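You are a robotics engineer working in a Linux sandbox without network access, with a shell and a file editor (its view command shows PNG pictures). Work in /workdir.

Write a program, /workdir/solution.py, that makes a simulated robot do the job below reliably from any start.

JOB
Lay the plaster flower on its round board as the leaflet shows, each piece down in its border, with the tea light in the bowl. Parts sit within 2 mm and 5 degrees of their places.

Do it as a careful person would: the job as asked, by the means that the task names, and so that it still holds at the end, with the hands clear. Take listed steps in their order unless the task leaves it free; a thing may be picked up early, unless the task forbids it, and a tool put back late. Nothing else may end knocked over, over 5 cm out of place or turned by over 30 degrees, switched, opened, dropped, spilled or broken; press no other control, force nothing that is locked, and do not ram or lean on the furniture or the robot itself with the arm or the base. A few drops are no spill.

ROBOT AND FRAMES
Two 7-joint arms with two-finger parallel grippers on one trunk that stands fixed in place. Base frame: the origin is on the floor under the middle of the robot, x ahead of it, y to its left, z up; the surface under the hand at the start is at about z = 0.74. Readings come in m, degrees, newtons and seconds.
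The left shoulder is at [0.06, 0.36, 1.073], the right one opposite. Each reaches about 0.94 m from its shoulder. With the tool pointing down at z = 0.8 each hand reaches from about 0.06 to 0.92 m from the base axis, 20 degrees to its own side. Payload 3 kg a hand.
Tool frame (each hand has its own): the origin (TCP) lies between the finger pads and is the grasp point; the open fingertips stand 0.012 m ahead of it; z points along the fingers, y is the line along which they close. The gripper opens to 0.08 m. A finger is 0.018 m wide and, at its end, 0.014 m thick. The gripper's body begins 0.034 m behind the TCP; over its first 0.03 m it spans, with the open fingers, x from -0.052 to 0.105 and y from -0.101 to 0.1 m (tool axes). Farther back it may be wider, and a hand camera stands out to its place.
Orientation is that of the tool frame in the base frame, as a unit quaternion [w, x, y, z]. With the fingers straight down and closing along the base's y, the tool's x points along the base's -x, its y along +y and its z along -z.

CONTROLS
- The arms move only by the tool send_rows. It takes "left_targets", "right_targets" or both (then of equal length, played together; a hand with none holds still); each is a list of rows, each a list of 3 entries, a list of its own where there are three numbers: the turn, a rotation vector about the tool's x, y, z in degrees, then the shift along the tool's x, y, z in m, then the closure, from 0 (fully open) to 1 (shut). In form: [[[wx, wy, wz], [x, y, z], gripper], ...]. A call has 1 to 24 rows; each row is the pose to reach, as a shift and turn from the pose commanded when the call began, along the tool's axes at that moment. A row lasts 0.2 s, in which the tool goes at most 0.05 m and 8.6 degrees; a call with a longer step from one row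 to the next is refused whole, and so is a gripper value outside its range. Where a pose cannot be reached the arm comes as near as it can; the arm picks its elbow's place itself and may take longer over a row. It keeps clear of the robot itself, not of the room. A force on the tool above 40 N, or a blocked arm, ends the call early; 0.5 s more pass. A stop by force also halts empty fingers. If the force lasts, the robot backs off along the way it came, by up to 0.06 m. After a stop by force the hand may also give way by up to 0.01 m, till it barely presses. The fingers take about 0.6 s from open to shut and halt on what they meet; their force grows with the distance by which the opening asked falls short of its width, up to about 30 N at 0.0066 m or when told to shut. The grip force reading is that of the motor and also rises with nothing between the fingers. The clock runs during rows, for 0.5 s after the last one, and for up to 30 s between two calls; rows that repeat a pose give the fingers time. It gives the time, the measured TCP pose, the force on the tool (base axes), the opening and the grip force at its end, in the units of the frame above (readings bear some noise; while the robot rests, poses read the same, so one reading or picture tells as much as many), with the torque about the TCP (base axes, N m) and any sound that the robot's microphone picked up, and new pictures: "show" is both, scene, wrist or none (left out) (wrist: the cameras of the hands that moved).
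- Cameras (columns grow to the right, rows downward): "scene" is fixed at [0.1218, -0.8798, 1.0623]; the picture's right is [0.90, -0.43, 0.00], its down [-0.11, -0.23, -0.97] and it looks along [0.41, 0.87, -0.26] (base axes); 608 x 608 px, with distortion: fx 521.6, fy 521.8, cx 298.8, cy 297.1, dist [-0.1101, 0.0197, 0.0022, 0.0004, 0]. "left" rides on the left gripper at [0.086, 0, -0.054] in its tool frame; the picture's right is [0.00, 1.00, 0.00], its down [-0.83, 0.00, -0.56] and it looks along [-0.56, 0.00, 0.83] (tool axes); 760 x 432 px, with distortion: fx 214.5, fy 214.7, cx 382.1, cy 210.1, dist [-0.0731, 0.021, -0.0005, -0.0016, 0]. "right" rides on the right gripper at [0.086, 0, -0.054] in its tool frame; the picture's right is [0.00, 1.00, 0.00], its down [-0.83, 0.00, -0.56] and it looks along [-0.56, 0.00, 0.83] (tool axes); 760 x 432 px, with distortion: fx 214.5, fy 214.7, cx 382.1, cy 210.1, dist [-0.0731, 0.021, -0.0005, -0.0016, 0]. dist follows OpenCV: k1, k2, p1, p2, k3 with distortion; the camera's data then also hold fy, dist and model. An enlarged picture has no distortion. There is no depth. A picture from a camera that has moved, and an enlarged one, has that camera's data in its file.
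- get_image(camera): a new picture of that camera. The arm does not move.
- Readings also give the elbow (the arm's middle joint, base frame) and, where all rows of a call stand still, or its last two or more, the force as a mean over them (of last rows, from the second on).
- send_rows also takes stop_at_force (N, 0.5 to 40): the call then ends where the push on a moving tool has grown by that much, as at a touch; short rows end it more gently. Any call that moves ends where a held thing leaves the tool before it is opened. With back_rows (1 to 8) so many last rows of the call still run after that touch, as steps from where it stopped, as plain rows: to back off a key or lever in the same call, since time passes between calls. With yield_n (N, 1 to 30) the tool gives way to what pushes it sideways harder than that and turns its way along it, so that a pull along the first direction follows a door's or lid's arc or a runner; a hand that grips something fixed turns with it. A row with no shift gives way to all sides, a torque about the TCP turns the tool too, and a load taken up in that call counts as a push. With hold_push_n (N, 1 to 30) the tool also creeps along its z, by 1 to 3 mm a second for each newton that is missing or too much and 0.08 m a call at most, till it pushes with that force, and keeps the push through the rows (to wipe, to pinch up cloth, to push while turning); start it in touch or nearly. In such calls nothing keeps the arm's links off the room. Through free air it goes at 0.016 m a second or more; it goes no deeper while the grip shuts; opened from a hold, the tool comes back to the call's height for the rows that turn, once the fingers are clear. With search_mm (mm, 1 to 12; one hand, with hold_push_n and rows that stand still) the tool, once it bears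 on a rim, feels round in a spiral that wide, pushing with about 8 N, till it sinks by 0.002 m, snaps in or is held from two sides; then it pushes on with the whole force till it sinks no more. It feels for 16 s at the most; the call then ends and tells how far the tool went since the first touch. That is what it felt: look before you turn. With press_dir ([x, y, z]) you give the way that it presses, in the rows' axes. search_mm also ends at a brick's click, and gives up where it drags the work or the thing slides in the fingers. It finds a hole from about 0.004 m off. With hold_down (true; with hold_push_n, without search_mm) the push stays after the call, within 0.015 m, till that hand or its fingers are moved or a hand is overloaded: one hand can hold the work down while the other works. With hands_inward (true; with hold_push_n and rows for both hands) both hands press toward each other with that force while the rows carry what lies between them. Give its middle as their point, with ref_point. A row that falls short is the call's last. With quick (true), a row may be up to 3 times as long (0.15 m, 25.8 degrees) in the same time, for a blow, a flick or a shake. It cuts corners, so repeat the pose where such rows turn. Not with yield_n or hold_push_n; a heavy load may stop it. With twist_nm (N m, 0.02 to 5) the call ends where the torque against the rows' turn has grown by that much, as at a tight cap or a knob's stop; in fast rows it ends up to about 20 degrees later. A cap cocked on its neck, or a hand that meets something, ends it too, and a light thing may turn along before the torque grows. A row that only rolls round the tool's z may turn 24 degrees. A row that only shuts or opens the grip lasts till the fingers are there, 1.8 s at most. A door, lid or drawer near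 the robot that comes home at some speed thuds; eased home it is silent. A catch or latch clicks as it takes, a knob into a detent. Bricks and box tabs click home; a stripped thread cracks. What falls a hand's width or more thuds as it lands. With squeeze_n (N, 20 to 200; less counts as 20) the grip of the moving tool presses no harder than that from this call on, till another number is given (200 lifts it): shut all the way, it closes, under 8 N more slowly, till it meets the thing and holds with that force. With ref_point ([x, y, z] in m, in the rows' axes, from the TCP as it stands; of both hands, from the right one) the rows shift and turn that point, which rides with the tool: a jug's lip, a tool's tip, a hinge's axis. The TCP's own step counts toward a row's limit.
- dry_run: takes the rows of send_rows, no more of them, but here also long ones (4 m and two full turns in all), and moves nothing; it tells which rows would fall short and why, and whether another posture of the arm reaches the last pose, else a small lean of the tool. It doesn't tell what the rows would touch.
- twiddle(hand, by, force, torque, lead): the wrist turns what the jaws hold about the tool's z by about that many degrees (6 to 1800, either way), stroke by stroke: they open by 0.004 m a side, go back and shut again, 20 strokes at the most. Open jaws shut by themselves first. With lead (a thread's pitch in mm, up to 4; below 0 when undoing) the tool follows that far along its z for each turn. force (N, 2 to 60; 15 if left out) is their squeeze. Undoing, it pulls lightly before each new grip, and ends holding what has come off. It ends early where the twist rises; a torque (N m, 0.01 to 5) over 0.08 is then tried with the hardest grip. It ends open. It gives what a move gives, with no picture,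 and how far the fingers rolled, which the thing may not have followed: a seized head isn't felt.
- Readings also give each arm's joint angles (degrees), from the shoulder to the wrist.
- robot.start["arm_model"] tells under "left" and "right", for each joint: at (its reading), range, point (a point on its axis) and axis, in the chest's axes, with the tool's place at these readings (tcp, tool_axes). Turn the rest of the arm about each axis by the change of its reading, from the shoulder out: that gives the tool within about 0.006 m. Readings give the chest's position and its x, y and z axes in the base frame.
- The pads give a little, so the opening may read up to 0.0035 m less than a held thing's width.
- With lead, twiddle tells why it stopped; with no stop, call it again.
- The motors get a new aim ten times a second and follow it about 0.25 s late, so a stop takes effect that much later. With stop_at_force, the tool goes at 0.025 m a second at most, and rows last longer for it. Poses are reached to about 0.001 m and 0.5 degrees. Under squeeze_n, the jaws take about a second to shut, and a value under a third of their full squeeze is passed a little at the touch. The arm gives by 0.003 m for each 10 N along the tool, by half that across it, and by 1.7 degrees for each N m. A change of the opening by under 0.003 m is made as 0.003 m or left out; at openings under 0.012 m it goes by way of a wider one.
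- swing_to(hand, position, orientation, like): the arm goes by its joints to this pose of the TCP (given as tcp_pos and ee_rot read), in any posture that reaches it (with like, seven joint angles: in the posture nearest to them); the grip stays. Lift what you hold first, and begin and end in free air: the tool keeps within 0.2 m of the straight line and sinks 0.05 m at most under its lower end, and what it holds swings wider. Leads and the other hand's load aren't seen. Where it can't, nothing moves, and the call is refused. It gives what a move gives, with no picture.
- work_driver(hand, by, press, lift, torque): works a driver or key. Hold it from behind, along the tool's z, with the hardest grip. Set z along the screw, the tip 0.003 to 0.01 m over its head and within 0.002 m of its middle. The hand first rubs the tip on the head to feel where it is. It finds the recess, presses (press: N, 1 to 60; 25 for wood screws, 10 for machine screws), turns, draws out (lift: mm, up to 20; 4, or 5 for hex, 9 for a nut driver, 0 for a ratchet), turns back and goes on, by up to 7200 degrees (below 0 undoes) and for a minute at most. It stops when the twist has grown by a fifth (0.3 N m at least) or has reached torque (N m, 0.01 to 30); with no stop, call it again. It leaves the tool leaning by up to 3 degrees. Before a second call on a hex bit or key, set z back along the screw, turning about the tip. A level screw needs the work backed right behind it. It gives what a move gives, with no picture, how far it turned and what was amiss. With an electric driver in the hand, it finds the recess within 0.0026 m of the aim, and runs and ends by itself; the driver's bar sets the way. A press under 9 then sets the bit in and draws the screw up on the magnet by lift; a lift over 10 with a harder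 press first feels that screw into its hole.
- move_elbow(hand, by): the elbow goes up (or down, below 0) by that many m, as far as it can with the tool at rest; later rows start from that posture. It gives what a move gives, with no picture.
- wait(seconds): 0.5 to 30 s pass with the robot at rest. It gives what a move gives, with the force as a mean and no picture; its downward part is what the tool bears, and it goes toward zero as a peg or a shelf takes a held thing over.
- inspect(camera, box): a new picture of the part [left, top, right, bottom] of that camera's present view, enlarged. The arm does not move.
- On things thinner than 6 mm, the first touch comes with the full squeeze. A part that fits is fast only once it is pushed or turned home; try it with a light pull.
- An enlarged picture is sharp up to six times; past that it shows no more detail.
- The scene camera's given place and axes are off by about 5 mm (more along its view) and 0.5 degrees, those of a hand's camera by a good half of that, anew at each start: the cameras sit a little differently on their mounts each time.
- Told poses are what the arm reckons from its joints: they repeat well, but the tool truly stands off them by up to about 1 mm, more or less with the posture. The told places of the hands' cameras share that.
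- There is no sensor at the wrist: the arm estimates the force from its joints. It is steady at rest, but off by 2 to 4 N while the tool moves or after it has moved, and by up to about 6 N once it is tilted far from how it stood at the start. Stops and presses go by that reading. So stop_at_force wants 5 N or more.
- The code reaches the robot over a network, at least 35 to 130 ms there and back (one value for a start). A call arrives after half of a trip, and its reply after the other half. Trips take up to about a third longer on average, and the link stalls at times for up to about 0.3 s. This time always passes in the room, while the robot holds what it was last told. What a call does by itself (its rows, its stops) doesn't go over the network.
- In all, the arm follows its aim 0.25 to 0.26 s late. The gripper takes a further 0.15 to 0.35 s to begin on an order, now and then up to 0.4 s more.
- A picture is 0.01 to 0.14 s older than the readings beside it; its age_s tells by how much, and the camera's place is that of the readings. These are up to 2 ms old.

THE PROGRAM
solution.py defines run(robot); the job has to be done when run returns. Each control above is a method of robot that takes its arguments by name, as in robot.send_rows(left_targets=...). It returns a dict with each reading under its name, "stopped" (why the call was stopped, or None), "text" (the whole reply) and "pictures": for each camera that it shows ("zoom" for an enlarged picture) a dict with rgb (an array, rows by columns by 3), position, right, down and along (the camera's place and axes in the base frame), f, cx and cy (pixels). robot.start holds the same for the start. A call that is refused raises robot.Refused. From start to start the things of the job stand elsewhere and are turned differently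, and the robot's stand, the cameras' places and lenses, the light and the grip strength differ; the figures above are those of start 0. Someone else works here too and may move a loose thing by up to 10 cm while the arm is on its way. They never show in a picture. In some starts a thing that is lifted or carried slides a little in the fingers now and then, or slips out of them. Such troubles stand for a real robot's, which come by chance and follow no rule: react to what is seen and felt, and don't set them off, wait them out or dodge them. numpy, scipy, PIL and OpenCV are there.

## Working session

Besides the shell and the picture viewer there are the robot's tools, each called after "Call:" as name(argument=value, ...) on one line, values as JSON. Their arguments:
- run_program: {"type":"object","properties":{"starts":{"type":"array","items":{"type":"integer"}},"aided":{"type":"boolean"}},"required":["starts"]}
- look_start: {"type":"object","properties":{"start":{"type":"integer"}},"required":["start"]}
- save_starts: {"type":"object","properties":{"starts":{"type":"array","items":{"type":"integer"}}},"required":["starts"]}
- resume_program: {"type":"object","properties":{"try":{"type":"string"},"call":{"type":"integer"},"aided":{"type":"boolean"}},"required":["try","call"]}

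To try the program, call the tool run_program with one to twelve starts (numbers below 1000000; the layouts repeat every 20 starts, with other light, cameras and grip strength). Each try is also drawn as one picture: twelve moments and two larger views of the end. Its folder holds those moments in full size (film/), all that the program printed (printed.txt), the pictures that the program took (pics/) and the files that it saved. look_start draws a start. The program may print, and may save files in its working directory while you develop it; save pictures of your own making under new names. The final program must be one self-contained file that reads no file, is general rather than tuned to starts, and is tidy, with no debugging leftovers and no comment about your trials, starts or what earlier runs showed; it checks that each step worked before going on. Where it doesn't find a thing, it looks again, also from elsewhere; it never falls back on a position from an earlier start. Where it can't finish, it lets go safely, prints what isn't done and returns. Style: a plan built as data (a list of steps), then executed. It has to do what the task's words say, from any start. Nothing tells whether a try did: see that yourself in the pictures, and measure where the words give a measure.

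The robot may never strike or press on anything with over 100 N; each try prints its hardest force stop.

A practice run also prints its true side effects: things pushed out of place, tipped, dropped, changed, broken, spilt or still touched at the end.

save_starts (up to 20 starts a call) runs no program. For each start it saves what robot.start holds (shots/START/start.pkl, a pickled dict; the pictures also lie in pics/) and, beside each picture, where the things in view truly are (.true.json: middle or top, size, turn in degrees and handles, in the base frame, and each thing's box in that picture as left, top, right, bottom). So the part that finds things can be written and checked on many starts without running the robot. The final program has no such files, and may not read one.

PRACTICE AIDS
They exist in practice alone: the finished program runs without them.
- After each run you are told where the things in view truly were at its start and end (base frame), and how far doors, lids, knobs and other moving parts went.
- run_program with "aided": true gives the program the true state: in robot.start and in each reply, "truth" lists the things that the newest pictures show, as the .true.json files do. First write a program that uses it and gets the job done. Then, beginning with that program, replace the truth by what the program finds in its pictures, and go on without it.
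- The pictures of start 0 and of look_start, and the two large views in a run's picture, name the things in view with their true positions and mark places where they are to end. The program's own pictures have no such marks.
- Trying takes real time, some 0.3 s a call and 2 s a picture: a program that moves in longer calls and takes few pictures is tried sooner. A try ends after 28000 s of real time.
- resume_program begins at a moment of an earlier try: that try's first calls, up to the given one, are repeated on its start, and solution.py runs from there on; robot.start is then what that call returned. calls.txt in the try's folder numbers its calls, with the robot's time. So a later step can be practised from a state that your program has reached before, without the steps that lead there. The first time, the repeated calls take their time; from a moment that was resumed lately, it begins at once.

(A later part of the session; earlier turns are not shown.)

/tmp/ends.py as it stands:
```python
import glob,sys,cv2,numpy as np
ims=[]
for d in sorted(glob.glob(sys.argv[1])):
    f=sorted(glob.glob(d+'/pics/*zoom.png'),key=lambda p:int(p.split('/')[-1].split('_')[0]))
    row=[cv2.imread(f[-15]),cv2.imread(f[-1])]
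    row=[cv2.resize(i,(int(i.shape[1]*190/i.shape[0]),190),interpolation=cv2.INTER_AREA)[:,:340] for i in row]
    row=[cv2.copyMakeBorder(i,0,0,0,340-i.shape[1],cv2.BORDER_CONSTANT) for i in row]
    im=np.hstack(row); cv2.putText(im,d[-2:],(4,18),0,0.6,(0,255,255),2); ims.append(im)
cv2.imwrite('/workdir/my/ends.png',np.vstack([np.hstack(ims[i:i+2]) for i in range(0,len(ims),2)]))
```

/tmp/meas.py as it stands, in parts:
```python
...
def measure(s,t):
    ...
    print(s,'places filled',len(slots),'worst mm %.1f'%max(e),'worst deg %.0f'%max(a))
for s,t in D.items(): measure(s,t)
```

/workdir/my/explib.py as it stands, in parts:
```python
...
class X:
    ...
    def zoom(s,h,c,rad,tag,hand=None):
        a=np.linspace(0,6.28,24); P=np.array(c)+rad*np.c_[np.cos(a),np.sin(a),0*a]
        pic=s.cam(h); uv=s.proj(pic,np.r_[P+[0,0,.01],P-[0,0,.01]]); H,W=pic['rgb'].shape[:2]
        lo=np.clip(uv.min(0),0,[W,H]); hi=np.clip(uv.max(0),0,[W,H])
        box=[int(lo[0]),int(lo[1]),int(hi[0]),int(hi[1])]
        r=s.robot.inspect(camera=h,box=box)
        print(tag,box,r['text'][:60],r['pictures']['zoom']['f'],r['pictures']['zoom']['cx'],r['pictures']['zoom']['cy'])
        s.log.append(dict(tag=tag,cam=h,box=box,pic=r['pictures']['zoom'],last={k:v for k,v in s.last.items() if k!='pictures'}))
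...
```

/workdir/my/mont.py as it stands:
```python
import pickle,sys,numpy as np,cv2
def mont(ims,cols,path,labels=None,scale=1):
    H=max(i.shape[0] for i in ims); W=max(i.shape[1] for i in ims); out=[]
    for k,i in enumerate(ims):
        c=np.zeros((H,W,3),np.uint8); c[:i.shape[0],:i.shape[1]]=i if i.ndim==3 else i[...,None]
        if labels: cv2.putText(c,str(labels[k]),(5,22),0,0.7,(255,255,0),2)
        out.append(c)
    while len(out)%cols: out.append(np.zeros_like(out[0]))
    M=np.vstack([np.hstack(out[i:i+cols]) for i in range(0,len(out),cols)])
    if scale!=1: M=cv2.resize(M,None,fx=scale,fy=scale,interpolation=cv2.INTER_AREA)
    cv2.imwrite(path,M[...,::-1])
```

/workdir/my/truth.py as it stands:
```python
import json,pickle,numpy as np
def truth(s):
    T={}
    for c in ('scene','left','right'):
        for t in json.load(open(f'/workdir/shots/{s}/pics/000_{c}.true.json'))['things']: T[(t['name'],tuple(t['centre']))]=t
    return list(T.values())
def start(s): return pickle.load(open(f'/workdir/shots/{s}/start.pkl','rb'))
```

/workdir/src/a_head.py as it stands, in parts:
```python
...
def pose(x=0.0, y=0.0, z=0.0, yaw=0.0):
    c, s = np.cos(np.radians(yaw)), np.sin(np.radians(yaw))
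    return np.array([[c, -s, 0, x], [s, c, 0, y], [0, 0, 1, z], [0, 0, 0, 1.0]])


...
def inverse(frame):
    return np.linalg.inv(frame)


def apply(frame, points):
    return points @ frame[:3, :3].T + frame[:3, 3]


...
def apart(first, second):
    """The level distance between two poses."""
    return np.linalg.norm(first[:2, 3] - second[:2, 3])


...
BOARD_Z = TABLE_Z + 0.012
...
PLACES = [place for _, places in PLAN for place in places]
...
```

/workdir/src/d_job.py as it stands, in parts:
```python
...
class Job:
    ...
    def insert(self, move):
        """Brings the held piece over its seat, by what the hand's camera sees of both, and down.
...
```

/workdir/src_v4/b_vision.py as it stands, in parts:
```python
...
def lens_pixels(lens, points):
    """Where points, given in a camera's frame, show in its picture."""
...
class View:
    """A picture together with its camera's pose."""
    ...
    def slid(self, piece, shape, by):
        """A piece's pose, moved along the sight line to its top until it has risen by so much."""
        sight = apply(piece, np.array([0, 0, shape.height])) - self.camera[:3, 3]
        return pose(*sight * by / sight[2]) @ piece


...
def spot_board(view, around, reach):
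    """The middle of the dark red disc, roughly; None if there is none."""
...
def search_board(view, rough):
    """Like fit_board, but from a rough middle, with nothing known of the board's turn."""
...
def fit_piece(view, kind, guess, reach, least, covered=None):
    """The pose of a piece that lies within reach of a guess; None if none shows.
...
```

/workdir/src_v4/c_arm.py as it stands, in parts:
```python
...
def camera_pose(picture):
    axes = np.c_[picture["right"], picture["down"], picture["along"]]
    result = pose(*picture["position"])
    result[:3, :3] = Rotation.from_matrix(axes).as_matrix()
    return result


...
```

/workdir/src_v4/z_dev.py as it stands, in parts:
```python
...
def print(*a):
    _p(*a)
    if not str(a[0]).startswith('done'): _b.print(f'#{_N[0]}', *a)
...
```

View /workdir/my/ends.png

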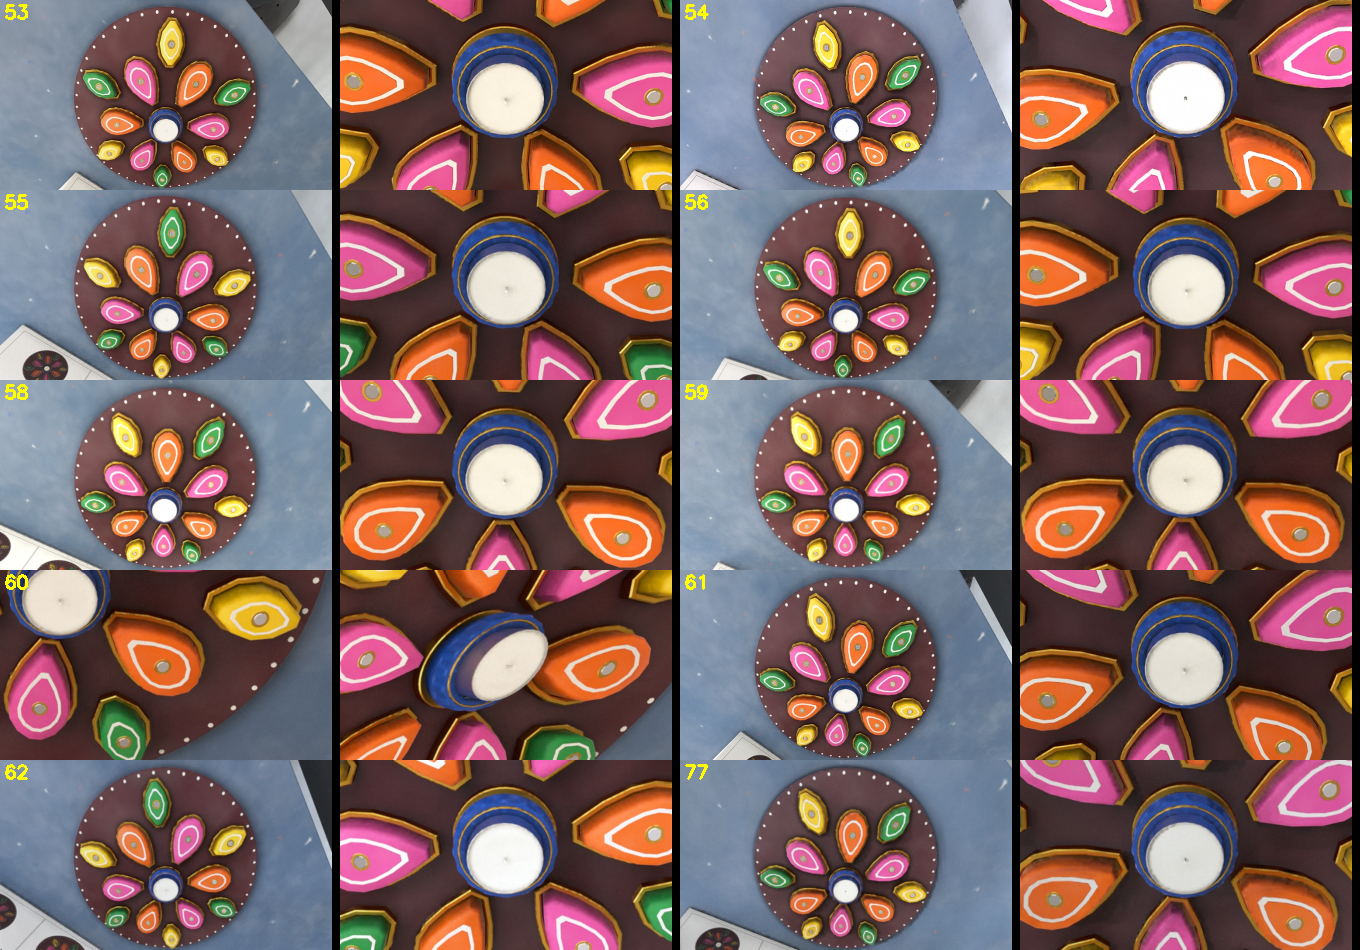

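Call:
run_program(starts=[63,64,65,66,67,68,69,70,71,72])

```text
start 63: the program ran to its end; ended at 538 s after 363 calls; force stops 0; side effects: none; picture: runs/025_start63/film.png
truly, at the start (base frame, m): flower board middle [0.538, 0.067, 0.749], turned 85.0 degrees; pink plaster petal middle [0.372, 0.285, 0.749], turned 2.0 degrees; orange plaster petal middle [0.702, -0.278, 0.749], turned -101.0 degrees; pink plaster petal middle [0.531, 0.39, 0.749], turned -72.0 degrees; orange plaster petal middle [0.48, -0.142, 0.749], turned 166.0 degrees; pink plaster petal middle [0.572, 0.302, 0.749], turned -37.0 degrees; orange plaster petal middle [0.551, -0.254, 0.749], turned -5.0 degrees; green plaster leaf middle [0.337, -0.024, 0.749], turned -96.0 degrees; yellow plaster leaf middle [0.595, 0.45, 0.749], turned -101.0 degrees; green plaster leaf middle [0.445, -0.28, 0.749], turned 121.0 degrees; yellow plaster leaf middle [0.413, 0.383, 0.749], turned 119.0 degrees; green plaster leaf middle [0.707, -0.165, 0.749], turned -149.0 degrees; yellow plaster leaf middle [0.53, 0.523, 0.749], turned 1.0 degrees; lamp bowl middle [0.704, 0.298, 0.751], turned 30.0 degrees; tea light middle [0.621, -0.404, 0.749], turned 72.0 degrees; leaflet middle [0.866, 0.102, 0.873], turned -91.0 degrees
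truly, at the end (base frame, m): flower board middle [0.538, 0.067, 0.749], turned 85.0 degrees; pink plaster petal middle [0.544, 0.137, 0.761], turned 85.0 degrees; orange plaster petal middle [0.531, -0.004, 0.761], turned -95.0 degrees; pink plaster petal middle [0.474, 0.037, 0.761], turned -156.0 degrees; orange plaster petal middle [0.481, 0.108, 0.761], turned 145.0 degrees; pink plaster petal middle [0.596, 0.026, 0.761], turned -35.0 degrees; orange plaster petal middle [0.603, 0.096, 0.761], turned 25.0 degrees; green plaster leaf middle [0.492, 0.167, 0.761], turned -65.0 degrees; yellow plaster leaf middle [0.429, 0.076, 0.761], turned 174.0 degrees; green plaster leaf middle [0.648, 0.057, 0.761], turned 175.0 degrees; yellow plaster leaf middle [0.602, 0.157, 0.761], turned 55.0 degrees; green plaster leaf middle [0.474, -0.024, 0.761], turned -126.0 degrees; yellow plaster leaf middle [0.584, -0.032, 0.761], turned -65.0 degrees; lamp bowl middle [0.538, 0.067, 0.763], turned -6.0 degrees; tea light middle [0.538, 0.067, 0.775], turned 126.0 degrees
done: find the board
done: find the leaflet
done: calibrate the left camera
done: calibrate the right camera
done: find the pieces
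done: set the bowl in the middle
done: lay the pink petals
done: lay the orange petals
done: lay the green leaves
done: lay the yellow leaves
done: put the tea light in the bowl
done: look over the flower
done: take the hands clear
the flower is laid

start 64: the program ran to its end; ended at 550 s after 380 calls; force stops 0; side effects: none; picture: runs/025_start64/film.png
truly, at the start (base frame, m): flower board middle [0.427, 0.043, 0.749], turned -91.0 degrees; pink plaster petal middle [0.331, 0.326, 0.749], turned -105.0 degrees; orange plaster petal middle [0.564, -0.277, 0.749], turned 129.0 degrees; pink plaster petal middle [0.455, 0.466, 0.749], turned -2.0 degrees; orange plaster petal middle [0.431, -0.249, 0.749], turned -120.0 degrees; pink plaster petal middle [0.433, 0.255, 0.749], turned 135.0 degrees; orange plaster petal middle [0.573, -0.185, 0.749], turned 74.0 degrees; green plaster leaf middle [0.33, -0.163, 0.749], turned -72.0 degrees; yellow plaster leaf middle [0.288, 0.246, 0.749], turned -11.0 degrees; green plaster leaf middle [0.372, -0.319, 0.749], turned -169.0 degrees; yellow plaster leaf middle [0.418, 0.343, 0.749], turned -29.0 degrees; green plaster leaf middle [0.415, -0.159, 0.749], turned 11.0 degrees; yellow plaster leaf middle [0.564, 0.306, 0.749], turned 1.0 degrees; lamp bowl middle [0.3, 0.494, 0.751], turned 40.0 degrees; tea light middle [0.348, -0.382, 0.749], turned -130.0 degrees; leaflet middle [0.734, 0.021, 0.873], turned -93.0 degrees
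truly, at the end (base frame, m): flower board middle [0.427, 0.043, 0.749], turned -91.0 degrees; pink plaster petal middle [0.427, -0.028, 0.761], turned -91.0 degrees; orange plaster petal middle [0.366, 0.008, 0.761], turned -151.0 degrees; pink plaster petal middle [0.488, 0.077, 0.761], turned 30.0 degrees; orange plaster petal middle [0.488, 0.007, 0.761], turned -31.0 degrees; pink plaster petal middle [0.366, 0.079, 0.761], turned 150.0 degrees; orange plaster petal middle [0.428, 0.113, 0.761], turned 89.0 degrees; green plaster leaf middle [0.481, -0.054, 0.761], turned -61.0 degrees; yellow plaster leaf middle [0.371, -0.052, 0.761], turned -121.0 degrees; green plaster leaf middle [0.483, 0.137, 0.761], turned -119.0 degrees; yellow plaster leaf middle [0.373, 0.139, 0.761], turned -60.0 degrees; green plaster leaf middle [0.316, 0.044, 0.761], turned -1.0 degrees; yellow plaster leaf middle [0.537, 0.042, 0.761], turned -1.0 degrees; lamp bowl middle [0.427, 0.042, 0.763], turned -21.0 degrees; tea light middle [0.427, 0.042, 0.775], turned -56.0 degrees
done: find the board
done: find the leaflet
done: calibrate the left camera
done: calibrate the right camera
done: find the pieces
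done: set the bowl in the middle
done: lay the pink petals
done: lay the orange petals
done: lay the green leaves
done: lay the yellow leaves
done: put the tea light in the bowl
done: look over the flower
done: take the hands clear
the flower is laid

start 65: the program ran to its end; ended at 526 s after 358 calls; force stops 0; side effects: none; picture: runs/025_start65/film.png
truly, at the start (base frame, m): flower board middle [0.545, -0.065, 0.749], turned -89.0 degrees; pink plaster petal middle [0.456, 0.18, 0.749], turned 130.0 degrees; orange plaster petal middle [0.442, -0.505, 0.749], turned -159.0 degrees; pink plaster petal middle [0.533, 0.308, 0.749], turned 63.0 degrees; orange plaster petal middle [0.635, -0.298, 0.749], turned -29.0 degrees; pink plaster petal middle [0.592, 0.408, 0.749], turned 55.0 degrees; orange plaster petal middle [0.539, -0.33, 0.749], turned 53.0 degrees; green plaster leaf middle [0.709, -0.424, 0.749], turned 137.0 degrees; yellow plaster leaf middle [0.361, 0.218, 0.749], turned 124.0 degrees; green plaster leaf middle [0.522, -0.409, 0.749], turned 56.0 degrees; yellow plaster leaf middle [0.351, -0.021, 0.749], turned -67.0 degrees; green plaster leaf middle [0.618, -0.472, 0.749], turned -110.0 degrees; yellow plaster leaf middle [0.541, 0.161, 0.749], turned -58.0 degrees; lamp bowl middle [0.636, 0.237, 0.751], turned 59.0 degrees; tea light middle [0.381, -0.359, 0.749], turned -160.0 degrees; leaflet middle [0.858, -0.114, 0.873], turned -94.0 degrees
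truly, at the end (base frame, m): flower board middle [0.545, -0.065, 0.749], turned -89.0 degrees; pink plaster petal middle [0.483, -0.03, 0.761], turned 150.0 degrees; orange plaster petal middle [0.483, -0.101, 0.761], turned -149.0 degrees; pink plaster petal middle [0.606, -0.028, 0.761], turned 31.0 degrees; orange plaster petal middle [0.606, -0.099, 0.761], turned -29.0 degrees; pink plaster petal middle [0.545, -0.135, 0.761], turned -90.0 degrees; orange plaster petal middle [0.544, 0.006, 0.761], turned 91.0 degrees; green plaster leaf middle [0.434, -0.065, 0.761], turned -180.0 degrees; yellow plaster leaf middle [0.654, -0.064, 0.761], turned -180.0 degrees; green plaster leaf middle [0.599, 0.03, 0.761], turned 60.0 degrees; yellow plaster leaf middle [0.49, -0.161, 0.761], turned -119.0 degrees; green plaster leaf middle [0.601, -0.16, 0.761], turned -59.0 degrees; yellow plaster leaf middle [0.488, 0.03, 0.761], turned -60.0 degrees; lamp bowl middle [0.544, -0.065, 0.763], turned 15.0 degrees; tea light middle [0.545, -0.065, 0.775], turned -115.0 degrees
done: find the board
done: find the leaflet
done: calibrate the left camera
done: calibrate the right camera
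done: find the pieces
done: set the bowl in the middle
done: lay the pink petals
done: lay the orange petals
done: lay the green leaves
done: lay the yellow leaves
done: put the tea light in the bowl
done: look over the flower
done: take the hands clear
the flower is laid

start 66: the program ran to its end; ended at 507 s after 367 calls; force stops 0; side effects: none; picture: runs/025_start66/film.png
truly, at the start (base frame, m): flower board middle [0.457, -0.106, 0.749], turned -92.0 degrees; pink plaster petal middle [0.364, 0.144, 0.749], turned -64.0 degrees; orange plaster petal middle [0.493, -0.326, 0.749], turned -150.0 degrees; pink plaster petal middle [0.613, 0.142, 0.749], turned 92.0 degrees; orange plaster petal middle [0.401, -0.366, 0.749], turned -1.0 degrees; pink plaster petal middle [0.445, 0.16, 0.749], turned 93.0 degrees; orange plaster petal middle [0.492, -0.504, 0.749], turned -86.0 degrees; green plaster leaf middle [0.681, -0.372, 0.749], turned -168.0 degrees; yellow plaster leaf middle [0.532, 0.18, 0.749], turned 22.0 degrees; green plaster leaf middle [0.32, -0.407, 0.749], turned -43.0 degrees; yellow plaster leaf middle [0.487, 0.265, 0.749], turned -107.0 degrees; green plaster leaf middle [0.578, -0.33, 0.749], turned 89.0 degrees; yellow plaster leaf middle [0.668, 0.236, 0.749], turned 54.0 degrees; lamp bowl middle [0.389, 0.377, 0.751], turned -86.0 degrees; tea light middle [0.6, -0.451, 0.749], turned -2.0 degrees; leaflet middle [0.777, -0.111, 0.873], turned -82.0 degrees
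truly, at the end (base frame, m): flower board middle [0.457, -0.106, 0.749], turned -92.0 degrees; pink plaster petal middle [0.454, -0.177, 0.761], turned -92.0 degrees; orange plaster petal middle [0.394, -0.14, 0.761], turned -152.0 degrees; pink plaster petal middle [0.397, -0.069, 0.761], turned 148.0 degrees; orange plaster petal middle [0.46, -0.036, 0.761], turned 88.0 degrees; pink plaster petal middle [0.52, -0.073, 0.761], turned 28.0 degrees; orange plaster petal middle [0.518, -0.143, 0.761], turned -32.0 degrees; green plaster leaf middle [0.515, -0.013, 0.761], turned -122.0 degrees; yellow plaster leaf middle [0.567, -0.109, 0.761], turned -2.0 degrees; green plaster leaf middle [0.347, -0.103, 0.761], turned -1.0 degrees; yellow plaster leaf middle [0.4, -0.199, 0.761], turned -122.0 degrees; green plaster leaf middle [0.51, -0.204, 0.761], turned 118.0 degrees; yellow plaster leaf middle [0.405, -0.008, 0.761], turned -62.0 degrees; lamp bowl middle [0.457, -0.106, 0.763], turned -148.0 degrees; tea light middle [0.457, -0.106, 0.775], turned 15.0 degrees
done: find the board
done: find the leaflet
done: calibrate the left camera
done: calibrate the right camera
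done: find the pieces
done: set the bowl in the middle
done: lay the pink petals
done: lay the orange petals
done: lay the green leaves
done: lay the yellow leaves
trouble: the tea light isn't where it was
done: put the tea light in the bowl
done: look over the flower
done: take the hands clear
the flower is laid

start 67: the program ran to its end; ended at 618 s after 413 calls; force stops 0; side effects: none; picture: runs/025_start67/film.png
truly, at the start (base frame, m): flower board middle [0.715, -0.046, 0.749], turned -179.0 degrees; pink plaster petal middle [0.505, 0.133, 0.749], turned 119.0 degrees; orange plaster petal middle [0.514, -0.425, 0.749], turned 103.0 degrees; pink plaster petal middle [0.668, 0.42, 0.749], turned -46.0 degrees; orange plaster petal middle [0.561, -0.247, 0.749], turned -100.0 degrees; pink plaster petal middle [0.592, 0.215, 0.749], turned -2.0 degrees; orange plaster petal middle [0.775, -0.324, 0.749], turned -25.0 degrees; green plaster leaf middle [0.731, -0.246, 0.749], turned -172.0 degrees; yellow plaster leaf middle [0.851, 0.198, 0.749], turned -120.0 degrees; green plaster leaf middle [0.803, -0.396, 0.749], turned 74.0 degrees; yellow plaster leaf middle [0.514, 0.221, 0.749], turned -18.0 degrees; green plaster leaf middle [0.71, -0.461, 0.749], turned 41.0 degrees; yellow plaster leaf middle [0.505, 0.028, 0.749], turned -40.0 degrees; lamp bowl middle [0.674, 0.172, 0.751], turned 175.0 degrees; tea light middle [0.873, -0.554, 0.749], turned 4.0 degrees
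truly, at the end (base frame, m): flower board middle [0.715, -0.046, 0.749], turned -179.0 degrees; pink plaster petal middle [0.75, 0.016, 0.761], turned 61.0 degrees; orange plaster petal middle [0.679, 0.014, 0.761], turned 121.0 degrees; pink plaster petal middle [0.645, -0.047, 0.761], turned -179.0 degrees; orange plaster petal middle [0.681, -0.108, 0.761], turned -119.0 degrees; pink plaster petal middle [0.751, -0.107, 0.761], turned -59.0 degrees; orange plaster petal middle [0.786, -0.045, 0.761], turned 1.0 degrees; green plaster leaf middle [0.621, -0.103, 0.761], turned -149.0 degrees; yellow plaster leaf middle [0.809, 0.011, 0.761], turned -149.0 degrees; green plaster leaf middle [0.812, -0.1, 0.761], turned 151.0 degrees; yellow plaster leaf middle [0.618, 0.007, 0.761], turned -29.0 degrees; green plaster leaf middle [0.713, 0.063, 0.761], turned 91.0 degrees; yellow plaster leaf middle [0.718, -0.157, 0.761], turned -89.0 degrees; lamp bowl middle [0.716, -0.046, 0.763], turned 161.0 degrees; tea light middle [0.716, -0.045, 0.775], turned 34.0 degrees
done: find the board
done: find the leaflet
done: calibrate the left camera
done: calibrate the right camera
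done: find the pieces
done: set the bowl in the middle
trouble: the pink petal isn't where it was
done: lay the pink petals
done: lay the orange petals
done: lay the green leaves
done: lay the yellow leaves
done: put the tea light in the bowl
done: look over the flower
done: take the hands clear
the flower is laid

start 68: the program ran to its end; ended at 510 s after 365 calls; force stops 0; side effects: none; picture: runs/025_start68/film.png
truly, at the start (base frame, m): flower board middle [0.525, -0.05, 0.749], turned -90.0 degrees; pink plaster petal middle [0.425, 0.145, 0.749], turned 23.0 degrees; orange plaster petal middle [0.616, -0.308, 0.749], turned 35.0 degrees; pink plaster petal middle [0.371, 0.354, 0.749], turned 9.0 degrees; orange plaster petal middle [0.396, -0.309, 0.749], turned -31.0 degrees; pink plaster petal middle [0.516, 0.158, 0.749], turned -34.0 degrees; orange plaster petal middle [0.397, -0.235, 0.749], turned -170.0 degrees; green plaster leaf middle [0.54, -0.277, 0.749], turned 178.0 degrees; yellow plaster leaf middle [0.502, 0.415, 0.749], turned -115.0 degrees; green plaster leaf middle [0.399, -0.383, 0.749], turned -30.0 degrees; yellow plaster leaf middle [0.582, 0.243, 0.749], turned 123.0 degrees; green plaster leaf middle [0.508, -0.5, 0.749], turned -132.0 degrees; yellow plaster leaf middle [0.515, 0.333, 0.749], turned -15.0 degrees; lamp bowl middle [0.602, 0.323, 0.751], turned 114.0 degrees; tea light middle [0.723, -0.419, 0.749], turned 159.0 degrees; leaflet middle [0.818, 0.015, 0.873], turned -95.0 degrees
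truly, at the end (base frame, m): flower board middle [0.525, -0.05, 0.749], turned -90.0 degrees; pink plaster petal middle [0.463, -0.015, 0.761], turned 150.0 degrees; orange plaster petal middle [0.525, 0.021, 0.761], turned 90.0 degrees; pink plaster petal middle [0.586, -0.015, 0.761], turned 30.0 degrees; orange plaster petal middle [0.586, -0.085, 0.761], turned -30.0 degrees; pink plaster petal middle [0.525, -0.121, 0.761], turned -90.0 degrees; orange plaster petal middle [0.463, -0.086, 0.761], turned -150.0 degrees; green plaster leaf middle [0.58, 0.045, 0.761], turned -120.0 degrees; yellow plaster leaf middle [0.635, -0.051, 0.761], turned 179.0 degrees; green plaster leaf middle [0.414, -0.05, 0.761], turned 0.0 degrees; yellow plaster leaf middle [0.47, -0.145, 0.761], turned 60.0 degrees; green plaster leaf middle [0.58, -0.146, 0.761], turned -60.0 degrees; yellow plaster leaf middle [0.47, 0.046, 0.761], turned -59.0 degrees; lamp bowl middle [0.525, -0.05, 0.763], turned 69.0 degrees; tea light middle [0.525, -0.05, 0.775], turned -156.0 degrees
done: find the board
done: find the leaflet
done: calibrate the left camera
done: calibrate the right camera
done: find the pieces
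done: set the bowl in the middle
done: lay the pink petals
done: lay the orange petals
done: lay the green leaves
trouble: the yellow leaf isn't where it was
done: lay the yellow leaves
done: put the tea light in the bowl
done: look over the flower
done: take the hands clear
the flower is laid

start 69: the program ran to its end; ended at 534 s after 358 calls; force stops 0; side effects: none; picture: runs/025_start69/film.png
truly, at the start (base frame, m): flower board middle [0.431, -0.108, 0.749], turned -86.0 degrees; pink plaster petal middle [0.296, 0.106, 0.749], turned 5.0 degrees; orange plaster petal middle [0.479, -0.336, 0.749], turned -175.0 degrees; pink plaster petal middle [0.259, 0.203, 0.749], turned -67.0 degrees; orange plaster petal middle [0.223, 0.017, 0.749], turned -90.0 degrees; pink plaster petal middle [0.422, 0.111, 0.749], turned 121.0 degrees; orange plaster petal middle [0.421, -0.489, 0.749], turned 81.0 degrees; green plaster leaf middle [0.282, -0.346, 0.749], turned 30.0 degrees; yellow plaster leaf middle [0.417, 0.243, 0.749], turned -19.0 degrees; green plaster leaf middle [0.316, -0.546, 0.749], turned -55.0 degrees; yellow plaster leaf middle [0.339, 0.223, 0.749], turned 121.0 degrees; green plaster leaf middle [0.525, -0.475, 0.749], turned 111.0 degrees; yellow plaster leaf middle [0.581, 0.304, 0.749], turned -110.0 degrees; lamp bowl middle [0.505, 0.172, 0.751], turned -176.0 degrees; tea light middle [0.362, -0.33, 0.749], turned -70.0 degrees; leaflet middle [0.767, -0.235, 0.873], turned -83.0 degrees
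truly, at the end (base frame, m): flower board middle [0.431, -0.108, 0.749], turned -86.0 degrees; pink plaster petal middle [0.49, -0.068, 0.761], turned 34.0 degrees; orange plaster petal middle [0.373, -0.148, 0.761], turned -146.0 degrees; pink plaster petal middle [0.437, -0.179, 0.761], turned -86.0 degrees; orange plaster petal middle [0.495, -0.139, 0.761], turned -26.0 degrees; pink plaster petal middle [0.367, -0.077, 0.761], turned 154.0 degrees; orange plaster petal middle [0.426, -0.038, 0.761], turned 94.0 degrees; green plaster leaf middle [0.479, -0.008, 0.761], turned 64.0 degrees; yellow plaster leaf middle [0.369, -0.017, 0.761], turned -56.0 degrees; green plaster leaf middle [0.321, -0.117, 0.761], turned 4.0 degrees; yellow plaster leaf middle [0.384, -0.207, 0.761], turned 65.0 degrees; green plaster leaf middle [0.493, -0.2, 0.761], turned 124.0 degrees; yellow plaster leaf middle [0.541, -0.1, 0.761], turned -176.0 degrees; lamp bowl middle [0.432, -0.109, 0.763], turned 141.0 degrees; tea light middle [0.432, -0.109, 0.775], turned -21.0 degrees
done: find the board
done: find the leaflet
done: calibrate the left camera
done: calibrate the right camera
done: find the pieces
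done: set the bowl in the middle
done: lay the pink petals
done: lay the orange petals
done: lay the green leaves
done: lay the yellow leaves
done: put the tea light in the bowl
done: look over the flower
done: take the hands clear
the flower is laid

start 70: the program ran to its end; ended at 542 s after 372 calls; force stops 0; side effects: none; picture: runs/025_start70/film.png
truly, at the start (base frame, m): flower board middle [0.422, 0.036, 0.749], turned -89.0 degrees; pink plaster petal middle [0.273, 0.403, 0.749], turned -13.0 degrees; orange plaster petal middle [0.475, -0.173, 0.749], turned -30.0 degrees; pink plaster petal middle [0.234, 0.01, 0.749], turned -91.0 degrees; orange plaster petal middle [0.314, -0.24, 0.749], turned -5.0 degrees; pink plaster petal middle [0.276, 0.231, 0.749], turned -4.0 degrees; orange plaster petal middle [0.344, -0.456, 0.749], turned -91.0 degrees; green plaster leaf middle [0.297, -0.38, 0.749], turned -46.0 degrees; yellow plaster leaf middle [0.607, 0.294, 0.749], turned -61.0 degrees; green plaster leaf middle [0.301, -0.163, 0.749], turned -26.0 degrees; yellow plaster leaf middle [0.648, 0.381, 0.749], turned -147.0 degrees; green plaster leaf middle [0.542, -0.242, 0.749], turned -170.0 degrees; yellow plaster leaf middle [0.513, 0.26, 0.749], turned 174.0 degrees; lamp bowl middle [0.488, 0.479, 0.751], turned 51.0 degrees; tea light middle [0.429, -0.286, 0.749], turned -160.0 degrees; leaflet middle [0.714, 0.032, 0.873], turned -90.0 degrees
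truly, at the end (base frame, m): flower board middle [0.422, 0.036, 0.749], turned -89.0 degrees; pink plaster petal middle [0.359, 0.071, 0.761], turned 151.0 degrees; orange plaster petal middle [0.484, 0.001, 0.761], turned -29.0 degrees; pink plaster petal middle [0.424, -0.035, 0.761], turned -89.0 degrees; orange plaster petal middle [0.42, 0.107, 0.761], turned 92.0 degrees; pink plaster petal middle [0.482, 0.072, 0.761], turned 31.0 degrees; orange plaster petal middle [0.361, -0.001, 0.761], turned -149.0 degrees; green plaster leaf middle [0.478, -0.058, 0.761], turned -60.0 degrees; yellow plaster leaf middle [0.369, -0.06, 0.761], turned -119.0 degrees; green plaster leaf middle [0.312, 0.034, 0.761], turned 1.0 degrees; yellow plaster leaf middle [0.531, 0.038, 0.761], turned -179.0 degrees; green plaster leaf middle [0.475, 0.132, 0.761], turned -119.0 degrees; yellow plaster leaf middle [0.364, 0.131, 0.761], turned 121.0 degrees; lamp bowl middle [0.421, 0.036, 0.763], turned 7.0 degrees; tea light middle [0.421, 0.035, 0.775], turned -115.0 degrees
done: find the board
done: find the leaflet
done: calibrate the left camera
done: calibrate the right camera
done: find the pieces
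done: set the bowl in the middle
done: lay the pink petals
done: lay the orange petals
done: lay the green leaves
done: lay the yellow leaves
done: put the tea light in the bowl
done: look over the flower
done: take the hands clear
the flower is laid

start 71: the program ran to its end; ended at 556 s after 391 calls; force stops 0; side effects: none; picture: runs/025_start71/film.png
truly, at the start (base frame, m): flower board middle [0.475, 0.1, 0.749], turned -90.0 degrees; pink plaster petal middle [0.443, 0.356, 0.749], turned -58.0 degrees; orange plaster petal middle [0.687, -0.097, 0.749], turned -148.0 degrees; pink plaster petal middle [0.584, 0.375, 0.749], turned 154.0 degrees; orange plaster petal middle [0.382, -0.122, 0.749], turned 94.0 degrees; pink plaster petal middle [0.587, 0.305, 0.749], turned 175.0 degrees; orange plaster petal middle [0.433, -0.343, 0.749], turned -38.0 degrees; green plaster leaf middle [0.458, -0.147, 0.749], turned 174.0 degrees; yellow plaster leaf middle [0.373, 0.314, 0.749], turned 76.0 degrees; green plaster leaf middle [0.374, -0.241, 0.749], turned 109.0 degrees; yellow plaster leaf middle [0.575, 0.497, 0.749], turned 72.0 degrees; green plaster leaf middle [0.679, -0.215, 0.749], turned -157.0 degrees; yellow plaster leaf middle [0.663, 0.383, 0.749], turned -85.0 degrees; lamp bowl middle [0.547, 0.579, 0.751], turned -121.0 degrees; tea light middle [0.601, -0.112, 0.749], turned -11.0 degrees; leaflet middle [0.816, 0.19, 0.873], turned -94.0 degrees
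truly, at the end (base frame, m): flower board middle [0.475, 0.1, 0.749], turned -90.0 degrees; pink plaster petal middle [0.475, 0.029, 0.761], turned -90.0 degrees; orange plaster petal middle [0.413, 0.064, 0.761], turned -150.0 degrees; pink plaster petal middle [0.537, 0.135, 0.761], turned 30.0 degrees; orange plaster petal middle [0.475, 0.171, 0.761], turned 90.0 degrees; pink plaster petal middle [0.413, 0.135, 0.761], turned 150.0 degrees; orange plaster petal middle [0.537, 0.065, 0.761], turned -30.0 degrees; green plaster leaf middle [0.364, 0.1, 0.761], turned -180.0 degrees; yellow plaster leaf middle [0.42, 0.005, 0.761], turned 60.0 degrees; green plaster leaf middle [0.53, 0.004, 0.761], turned 120.0 degrees; yellow plaster leaf middle [0.584, 0.1, 0.761], turned 0.0 degrees; green plaster leaf middle [0.53, 0.195, 0.761], turned -120.0 degrees; yellow plaster leaf middle [0.42, 0.196, 0.761], turned -60.0 degrees; lamp bowl middle [0.475, 0.1, 0.763], turned 179.0 degrees; tea light middle [0.476, 0.1, 0.775], turned 19.0 degrees
done: find the board
done: find the leaflet
done: calibrate the left camera
done: calibrate the right camera
done: find the pieces
done: set the bowl in the middle
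done: lay the pink petals
the orange petal met its border; aiming anew
done: lay the orange petals
done: lay the green leaves
done: lay the yellow leaves
done: put the tea light in the bowl
done: look over the flower
done: take the hands clear
the flower is laid

start 72: the program ran to its end; ended at 505 s after 363 calls; force stops 0; side effects: none; picture: runs/025_start72/film.png
truly, at the start (base frame, m): flower board middle [0.503, -0.156, 0.749], turned -89.0 degrees; pink plaster petal middle [0.481, 0.237, 0.749], turned 166.0 degrees; orange plaster petal middle [0.576, -0.373, 0.749], turned -145.0 degrees; pink plaster petal middle [0.61, 0.108, 0.749], turned -179.0 degrees; orange plaster petal middle [0.356, -0.372, 0.749], turned -11.0 degrees; pink plaster petal middle [0.518, 0.083, 0.749], turned -142.0 degrees; orange plaster petal middle [0.721, -0.467, 0.749], turned -83.0 degrees; green plaster leaf middle [0.474, -0.382, 0.749], turned 179.0 degrees; yellow plaster leaf middle [0.587, 0.263, 0.749], turned -76.0 degrees; green plaster leaf middle [0.713, -0.342, 0.749], turned -38.0 degrees; yellow plaster leaf middle [0.587, 0.179, 0.749], turned 18.0 degrees; green plaster leaf middle [0.626, -0.463, 0.749], turned 145.0 degrees; yellow plaster leaf middle [0.716, 0.118, 0.749], turned 79.0 degrees; lamp bowl middle [0.395, 0.09, 0.751], turned 16.0 degrees; tea light middle [0.466, -0.46, 0.749], turned 157.0 degrees
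truly, at the end (base frame, m): flower board middle [0.503, -0.156, 0.749], turned -89.0 degrees; pink plaster petal middle [0.564, -0.119, 0.761], turned 31.0 degrees; orange plaster petal middle [0.443, -0.193, 0.761], turned -149.0 degrees; pink plaster petal middle [0.441, -0.122, 0.761], turned 151.0 degrees; orange plaster petal middle [0.502, -0.086, 0.761], turned 91.0 degrees; pink plaster petal middle [0.505, -0.227, 0.761], turned -89.0 degrees; orange plaster petal middle [0.566, -0.19, 0.761], turned -29.0 degrees; green plaster leaf middle [0.555, -0.06, 0.761], turned -119.0 degrees; yellow plaster leaf middle [0.446, -0.062, 0.761], turned -59.0 degrees; green plaster leaf middle [0.561, -0.251, 0.761], turned -59.0 degrees; yellow plaster leaf middle [0.613, -0.154, 0.761], turned 1.0 degrees; green plaster leaf middle [0.393, -0.159, 0.761], turned -178.0 degrees; yellow plaster leaf middle [0.451, -0.252, 0.761], turned 62.0 degrees; lamp bowl middle [0.503, -0.157, 0.763], turned -27.0 degrees; tea light middle [0.503, -0.158, 0.775], turned -156.0 degrees
done: find the board
done: find the leaflet
done: calibrate the left camera
done: calibrate the right camera
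done: find the pieces
done: set the bowl in the middle
done: lay the pink petals
done: lay the orange petals
done: lay the green leaves
done: lay the yellow leaves
done: put the tea light in the bowl
done: look over the flower
done: take the hands clear
the flower is laid
```

```bash
cd /workdir; cat > /tmp/meas2.py <<'E'
exec(open('/tmp/meas.py').read().replace("for s,t in D.items(): measure(s,t)",""))
D={63:"538 67 85;544 137 85;531 -4 -95;474 37 -156;481 108 145;596 26 -35;603 96 25;492 167 -65;429 76 174;648 57 175;602 157 55;474 -24 -126;584 -32 -65;538 67 0;538 67 0",
64:"427 43 -91;427 -28 -91;366 8 -151;488 77 30;488 7 -31;366 79 150;428 113 89;481 -54 -61;371 -52 -121;483 137 -119;373 139 -60;316 44 -1;537 42 -1;427 42 0;427 42 0",
65:"545 -65 -89;483 -30 150;483 -101 -149;606 -28 31;606 -99 -29;545 -135 -90;544 6 91;434 -65 -180;654 -64 -180;599 30 60;490 -161 -119;601 -160 -59;488 30 -60;544 -65 0;545 -65 0",
66:"457 -106 -92;454 -177 -92;394 -140 -152;397 -69 148;460 -36 88;520 -73 28;518 -143 -32;515 -13 -122;567 -109 -2;347 -103 -1;400 -199 -122;510 -204 118;405 -8 -62;457 -106 0;457 -106 0",
67:"715 -46 -179;750 16 61;679 14 121;645 -47 -179;681 -108 -119;751 -107 -59;786 -45 1;621 -103 -149;809 11 -149;812 -100 151;618 7 -29;713 63 91;718 -157 -89;716 -46 0;716 -45 0",
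68:"525 -50 -90;463 -15 150;525 21 90;586 -15 30;586 -85 -30;525 -121 -90;463 -86 -150;580 45 -120;635 -51 179;414 -50 0;470 -145 60;580 -146 -60;470 46 -59;525 -50 0;525 -50 0",
69:"431 -108 -86;490 -68 34;373 -148 -146;437 -179 -86;495 -139 -26;367 -77 154;426 -38 94;479 -8 64;369 -17 -56;321 -117 4;384 -207 65;493 -200 124;541 -100 -176;432 -109 0;432 -109 0",
70:"422 36 -89;359 71 151;484 1 -29;424 -35 -89;420 107 92;482 72 31;361 -1 -149;478 -58 -60;369 -60 -119;312 34 1;531 38 -179;475 132 -119;364 131 121;421 36 0;421 35 0",
71:"475 100 -90;475 29 -90;413 64 -150;537 135 30;475 171 90;413 135 150;537 65 -30;364 100 -180;420 5 60;530 4 120;584 100 0;530 195 -120;420 196 -60;475 100 0;476 100 0",
72:"503 -156 -89;564 -119 31;443 -193 -149;441 -122 151;502 -86 91;505 -227 -89;566 -190 -29;555 -60 -119;446 -62 -59;561 -251 -59;613 -154 1;393 -159 -178;451 -252 62;503 -157 0;503 -158 0"}
for s,t in D.items():
    measure(s,t)
    R=np.array([r.split() for r in t.split(';')],float); b=R[0]
    u=R[1:13,:2]; print('     tea from bowl %.1f, from board %.1f, from the flower\'s mean %.1f'%(np.hypot(*(R[14,:2]-R[13,:2])),np.hypot(*(R[14,:2]-b[:2])),np.hypot(*(R[14,:2]-u.mean(0)))))
E
python3 /tmp/meas2.py; python3 /tmp/ends.py '/workdir/runs/025_*'; md5sum solution.py runs/025_start72/solution.py runs/024_start53/solution.py
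```

```text
63 places filled 12 worst mm 1.3 worst deg 1
     tea from bowl 0.0, from board 0.0, from the flower's mean 0.3
64 places filled 12 worst mm 1.4 worst deg 2
     tea from bowl 0.0, from board 1.0, from the flower's mean 0.7
65 places filled 12 worst mm 2.2 worst deg 1
     tea from bowl 1.0, from board 0.0, from the flower's mean 0.6
66 places filled 12 worst mm 1.6 worst deg 1
     tea from bowl 0.0, from board 0.0, from the flower's mean 0.3
67 places filled 12 worst mm 1.5 worst deg 0
     tea from bowl 1.0, from board 1.4, from the flower's mean 1.5
68 places filled 12 worst mm 1.0 worst deg 1
     tea from bowl 0.0, from board 0.0, from the flower's mean 0.3
69 places filled 12 worst mm 1.4 worst deg 1
     tea from bowl 0.0, from board 1.4, from the flower's mean 1.1
70 places filled 12 worst mm 1.5 worst deg 1
     tea from bowl 1.0, from board 1.4, from the flower's mean 1.2
71 places filled 12 worst mm 1.0 worst deg 0
     tea from bowl 1.0, from board 1.0, from the flower's mean 1.2
72 places filled 12 worst mm 2.0 worst deg 1
     tea from bowl 1.0, from board 2.0, from the flower's mean 1.8
09f633781256f96a23330d35372119fc  solution.py
09f633781256f96a23330d35372119fc  runs/025_start72/solution.py
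09f633781256f96a23330d35372119fc  runs/024_start53/solution.py
```

View /workdir/my/ends.png

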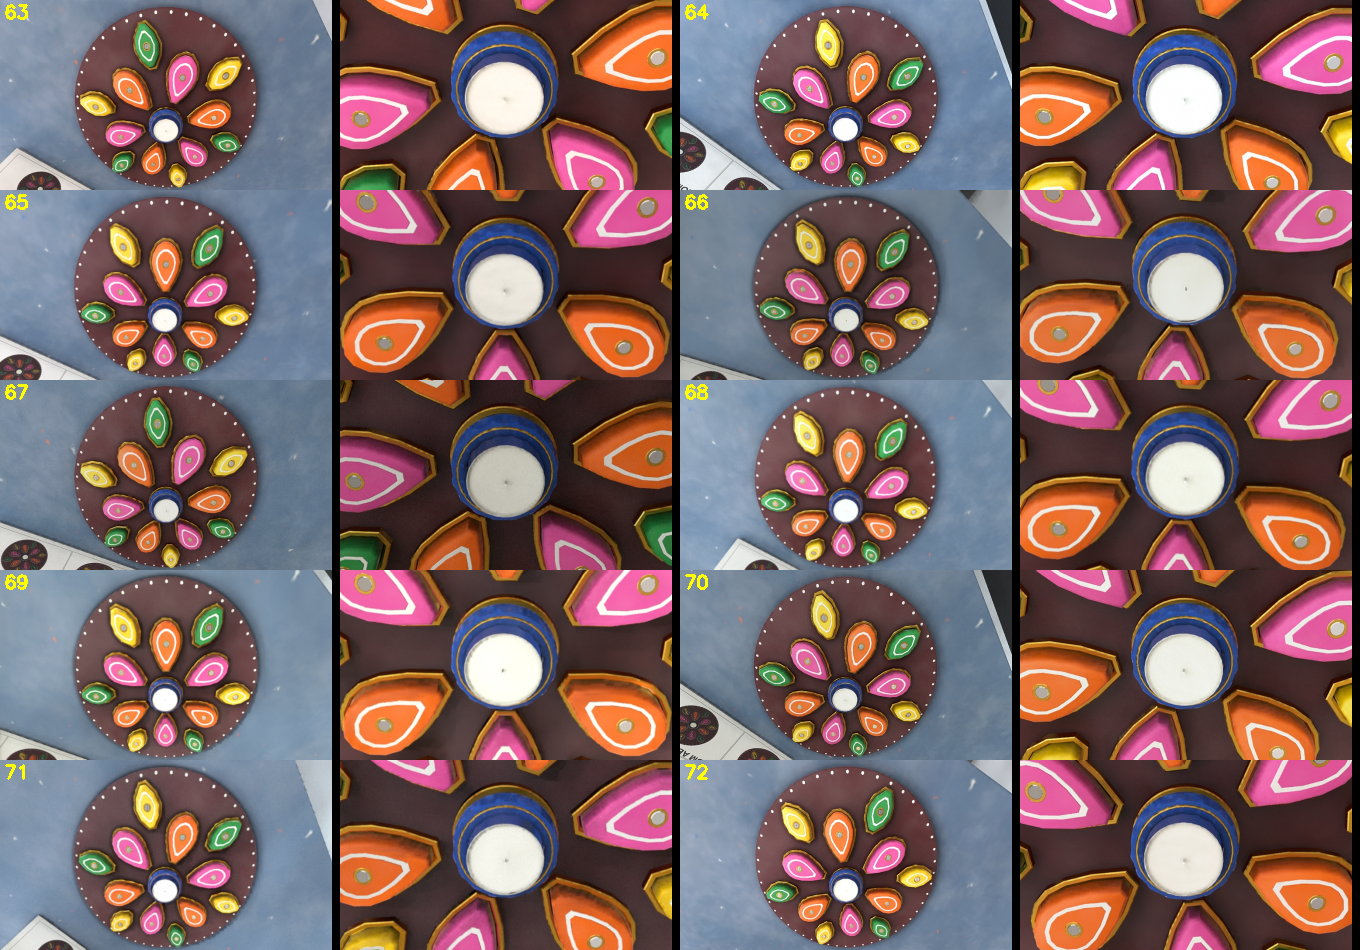

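```bash
cd /workdir; cat runs/025_start72/pics/$(ls runs/025_start72/pics | grep zoom.json | sort -n | tail -1) | tr -d ' \n' | cut -c1-600; echo; python3 - <<'E'
import sys; sys.path.insert(0,'/workdir/my')
from truth import truth
for s in (5,12):
    print([ (t['centre'],t['yaw']) for t in truth(s) if t['name']=='flower board'])
E
for r in 013_start45 019_start32; do grep "see_board" runs/$r/dev.txt | sed 's/.*see_board: \[ *//; s/\]//' | awk '{x+=$1;y+=$2;w+=$5;n++} END{print x/n,y/n,w/n,n}'; done
```

```text
{"position":[0.3969,-0.2057,1.0335],"right":[-0.4159,0.9094,0.0003],"down":[0.7499,0.3428,0.5658],"along":[0.5145,0.2356,-0.8245],"f":1274.8,"cx":373.3,"cy":458.7,"age_s":0.036}

[([0.545, -0.064, 0.749], -89.0)]
[([0.503, -0.156, 0.749], -89.0)]
544.281 -65.1649 0.720196 51
503.038 -156.252 1.37889 18
```

```bash
cd /workdir; cat > /tmp/fine.py <<'E'
import sys,glob,json; sys.path.insert(0,'/workdir/my')
from lg import *
def view(p):
    j=json.load(open(p.replace('.png','.json'))); j['rgb']=cv2.imread(p)[...,::-1].copy()
    return View(j,camera_pose(j)),j
def flower(d):
    f=sorted(glob.glob(d+'/pics/*zoom.png'),key=lambda p:int(p.split('/')[-1].split('_')[0]))
    groups=[]
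    for p in f[-24:]:
        pos=json.load(open(p.replace('.png','.json')))['position']
        if groups and np.allclose(groups[-1][0],pos,atol=5e-4): groups[-1][1].append(p)
        else: groups.append((pos,[p]))
    g=[g for _,g in groups if len(g)>=15][-1]
    v,_=view(g[0]); rough=spot_board(v,pose(.55,0,BOARD_Z),.6); B=search_board(v,rough)[0]
    out=[]
    for p in g[-14:]:
        v,j=view(p); h,w=j['rgb'].shape[:2]
        def off(pl):
            c=apply(B@pl.seat,np.array([0,0,pl.kind.shape.height])); return np.linalg.norm(lens_pixels(j,apply(inverse(v.camera),c))-[w/2,h/2])
        pl=PLACES[0] if not out else PLACES[-1] if len(out)==13 else min(PLACES[1:-1],key=off)
        seat=B@pl.seat; T=fit_piece(v,pl.kind,seat,0.006,0.6)
        if T is None: out.append((pl,None)); continue
        T=v.slid(T,pl.kind.shape,-(inverse(seat)@T)[2,3]); out.append((pl,inverse(B)@T))
    return out,B
for d in sorted(glob.glob(sys.argv[1])):
    try: out,B=flower(d)
    except Exception as e: print(d[-2:],'no fit',repr(e)); continue
    e=[np.linalg.norm(T[:2,3]-pl.seat[:2,3])*1000 for pl,T in out[1:-1] if T is not None]
    w=lambda T:np.round(B[:2,:2]@T[:2,3]*1000,1) if T is not None else None
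    b,t=out[0][1],out[-1][1]
    print(d[-2:],len(e),'petals/leaves worst %.1f'%max(e),'bowl',w(b),'tea',w(t), '' if t is None or b is None else 'tea-board %.1f tea-bowl %.1f'%(np.linalg.norm(t[:2,3])*1000,apart(b,t)*1000))
E
python3 /tmp/fine.py '/workdir/runs/02[45]_*'
```

```text
53 12 petals/leaves worst 0.9 bowl [0.1 0.3] tea [-0.1  0.1] tea-board 0.2 tea-bowl 0.3
54 12 petals/leaves worst 0.8 bowl [-0.6  0.4] tea [-1.   0.5] tea-board 1.1 tea-bowl 0.4
55 12 petals/leaves worst 0.9 bowl [-0.7  0.2] tea [-1.2  0.1] tea-board 1.2 tea-bowl 0.5
56 12 petals/leaves worst 0.9 bowl [ 0.3 -0.2] tea [-0.  -0.2] tea-board 0.2 tea-bowl 0.3
58 12 petals/leaves worst 0.8 bowl [ 0.2 -0.7] tea [ 0.5 -1.2] tea-board 1.3 tea-bowl 0.6
59 12 petals/leaves worst 0.9 bowl [0.4 0.4] tea [0.4 0.3] tea-board 0.4 tea-bowl 0.1
60 12 petals/leaves worst 0.8 bowl [-0.1  0.2] tea [-0.8  0. ] tea-board 0.8 tea-bowl 0.7
61 12 petals/leaves worst 0.8 bowl [-0.5 -0.4] tea [-0.3 -0.4] tea-board 0.5 tea-bowl 0.2
62 12 petals/leaves worst 0.8 bowl [0.2 0.3] tea [-0.2  0.1] tea-board 0.2 tea-bowl 0.4
77 12 petals/leaves worst 1.0 bowl [0.6 0.7] tea [0.4 0.4] tea-board 0.5 tea-bowl 0.4
63 12 petals/leaves worst 0.8 bowl [0.2 0. ] tea [ 0.1 -0.2] tea-board 0.2 tea-bowl 0.2
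64 12 petals/leaves worst 0.8 bowl [ 0.3 -0.3] tea [ 0.3 -0.7] tea-board 0.7 tea-bowl 0.4
65 12 petals/leaves worst 0.8 bowl [-0.3 -0.2] tea [-0.  -0.7] tea-board 0.7 tea-bowl 0.6
66 12 petals/leaves worst 0.8 bowl [-0.4 -0.2] tea [-0.3  0.3] tea-board 0.4 tea-bowl 0.5
67 12 petals/leaves worst 0.8 bowl [0.7 0.8] tea [0.5 1. ] tea-board 1.2 tea-bowl 0.3
68 12 petals/leaves worst 0.9 bowl [0.2 0.2] tea [-0.4 -0.3] tea-board 0.5 tea-bowl 0.8
69 12 petals/leaves worst 0.9 bowl [ 0.4 -0.8] tea [ 0.6 -1.2] tea-board 1.4 tea-bowl 0.5
70 12 petals/leaves worst 0.9 bowl [-0.7  0. ] tea [-0.5 -0.5] tea-board 0.7 tea-bowl 0.5
71 12 petals/leaves worst 0.9 bowl [0.6 0.5] tea [0.7 0.5] tea-board 0.9 tea-bowl 0.2
72 12 petals/leaves worst 0.9 bowl [-0.2 -0.8] tea [ 0.  -1.3] tea-board 1.3 tea-bowl 0.6
```

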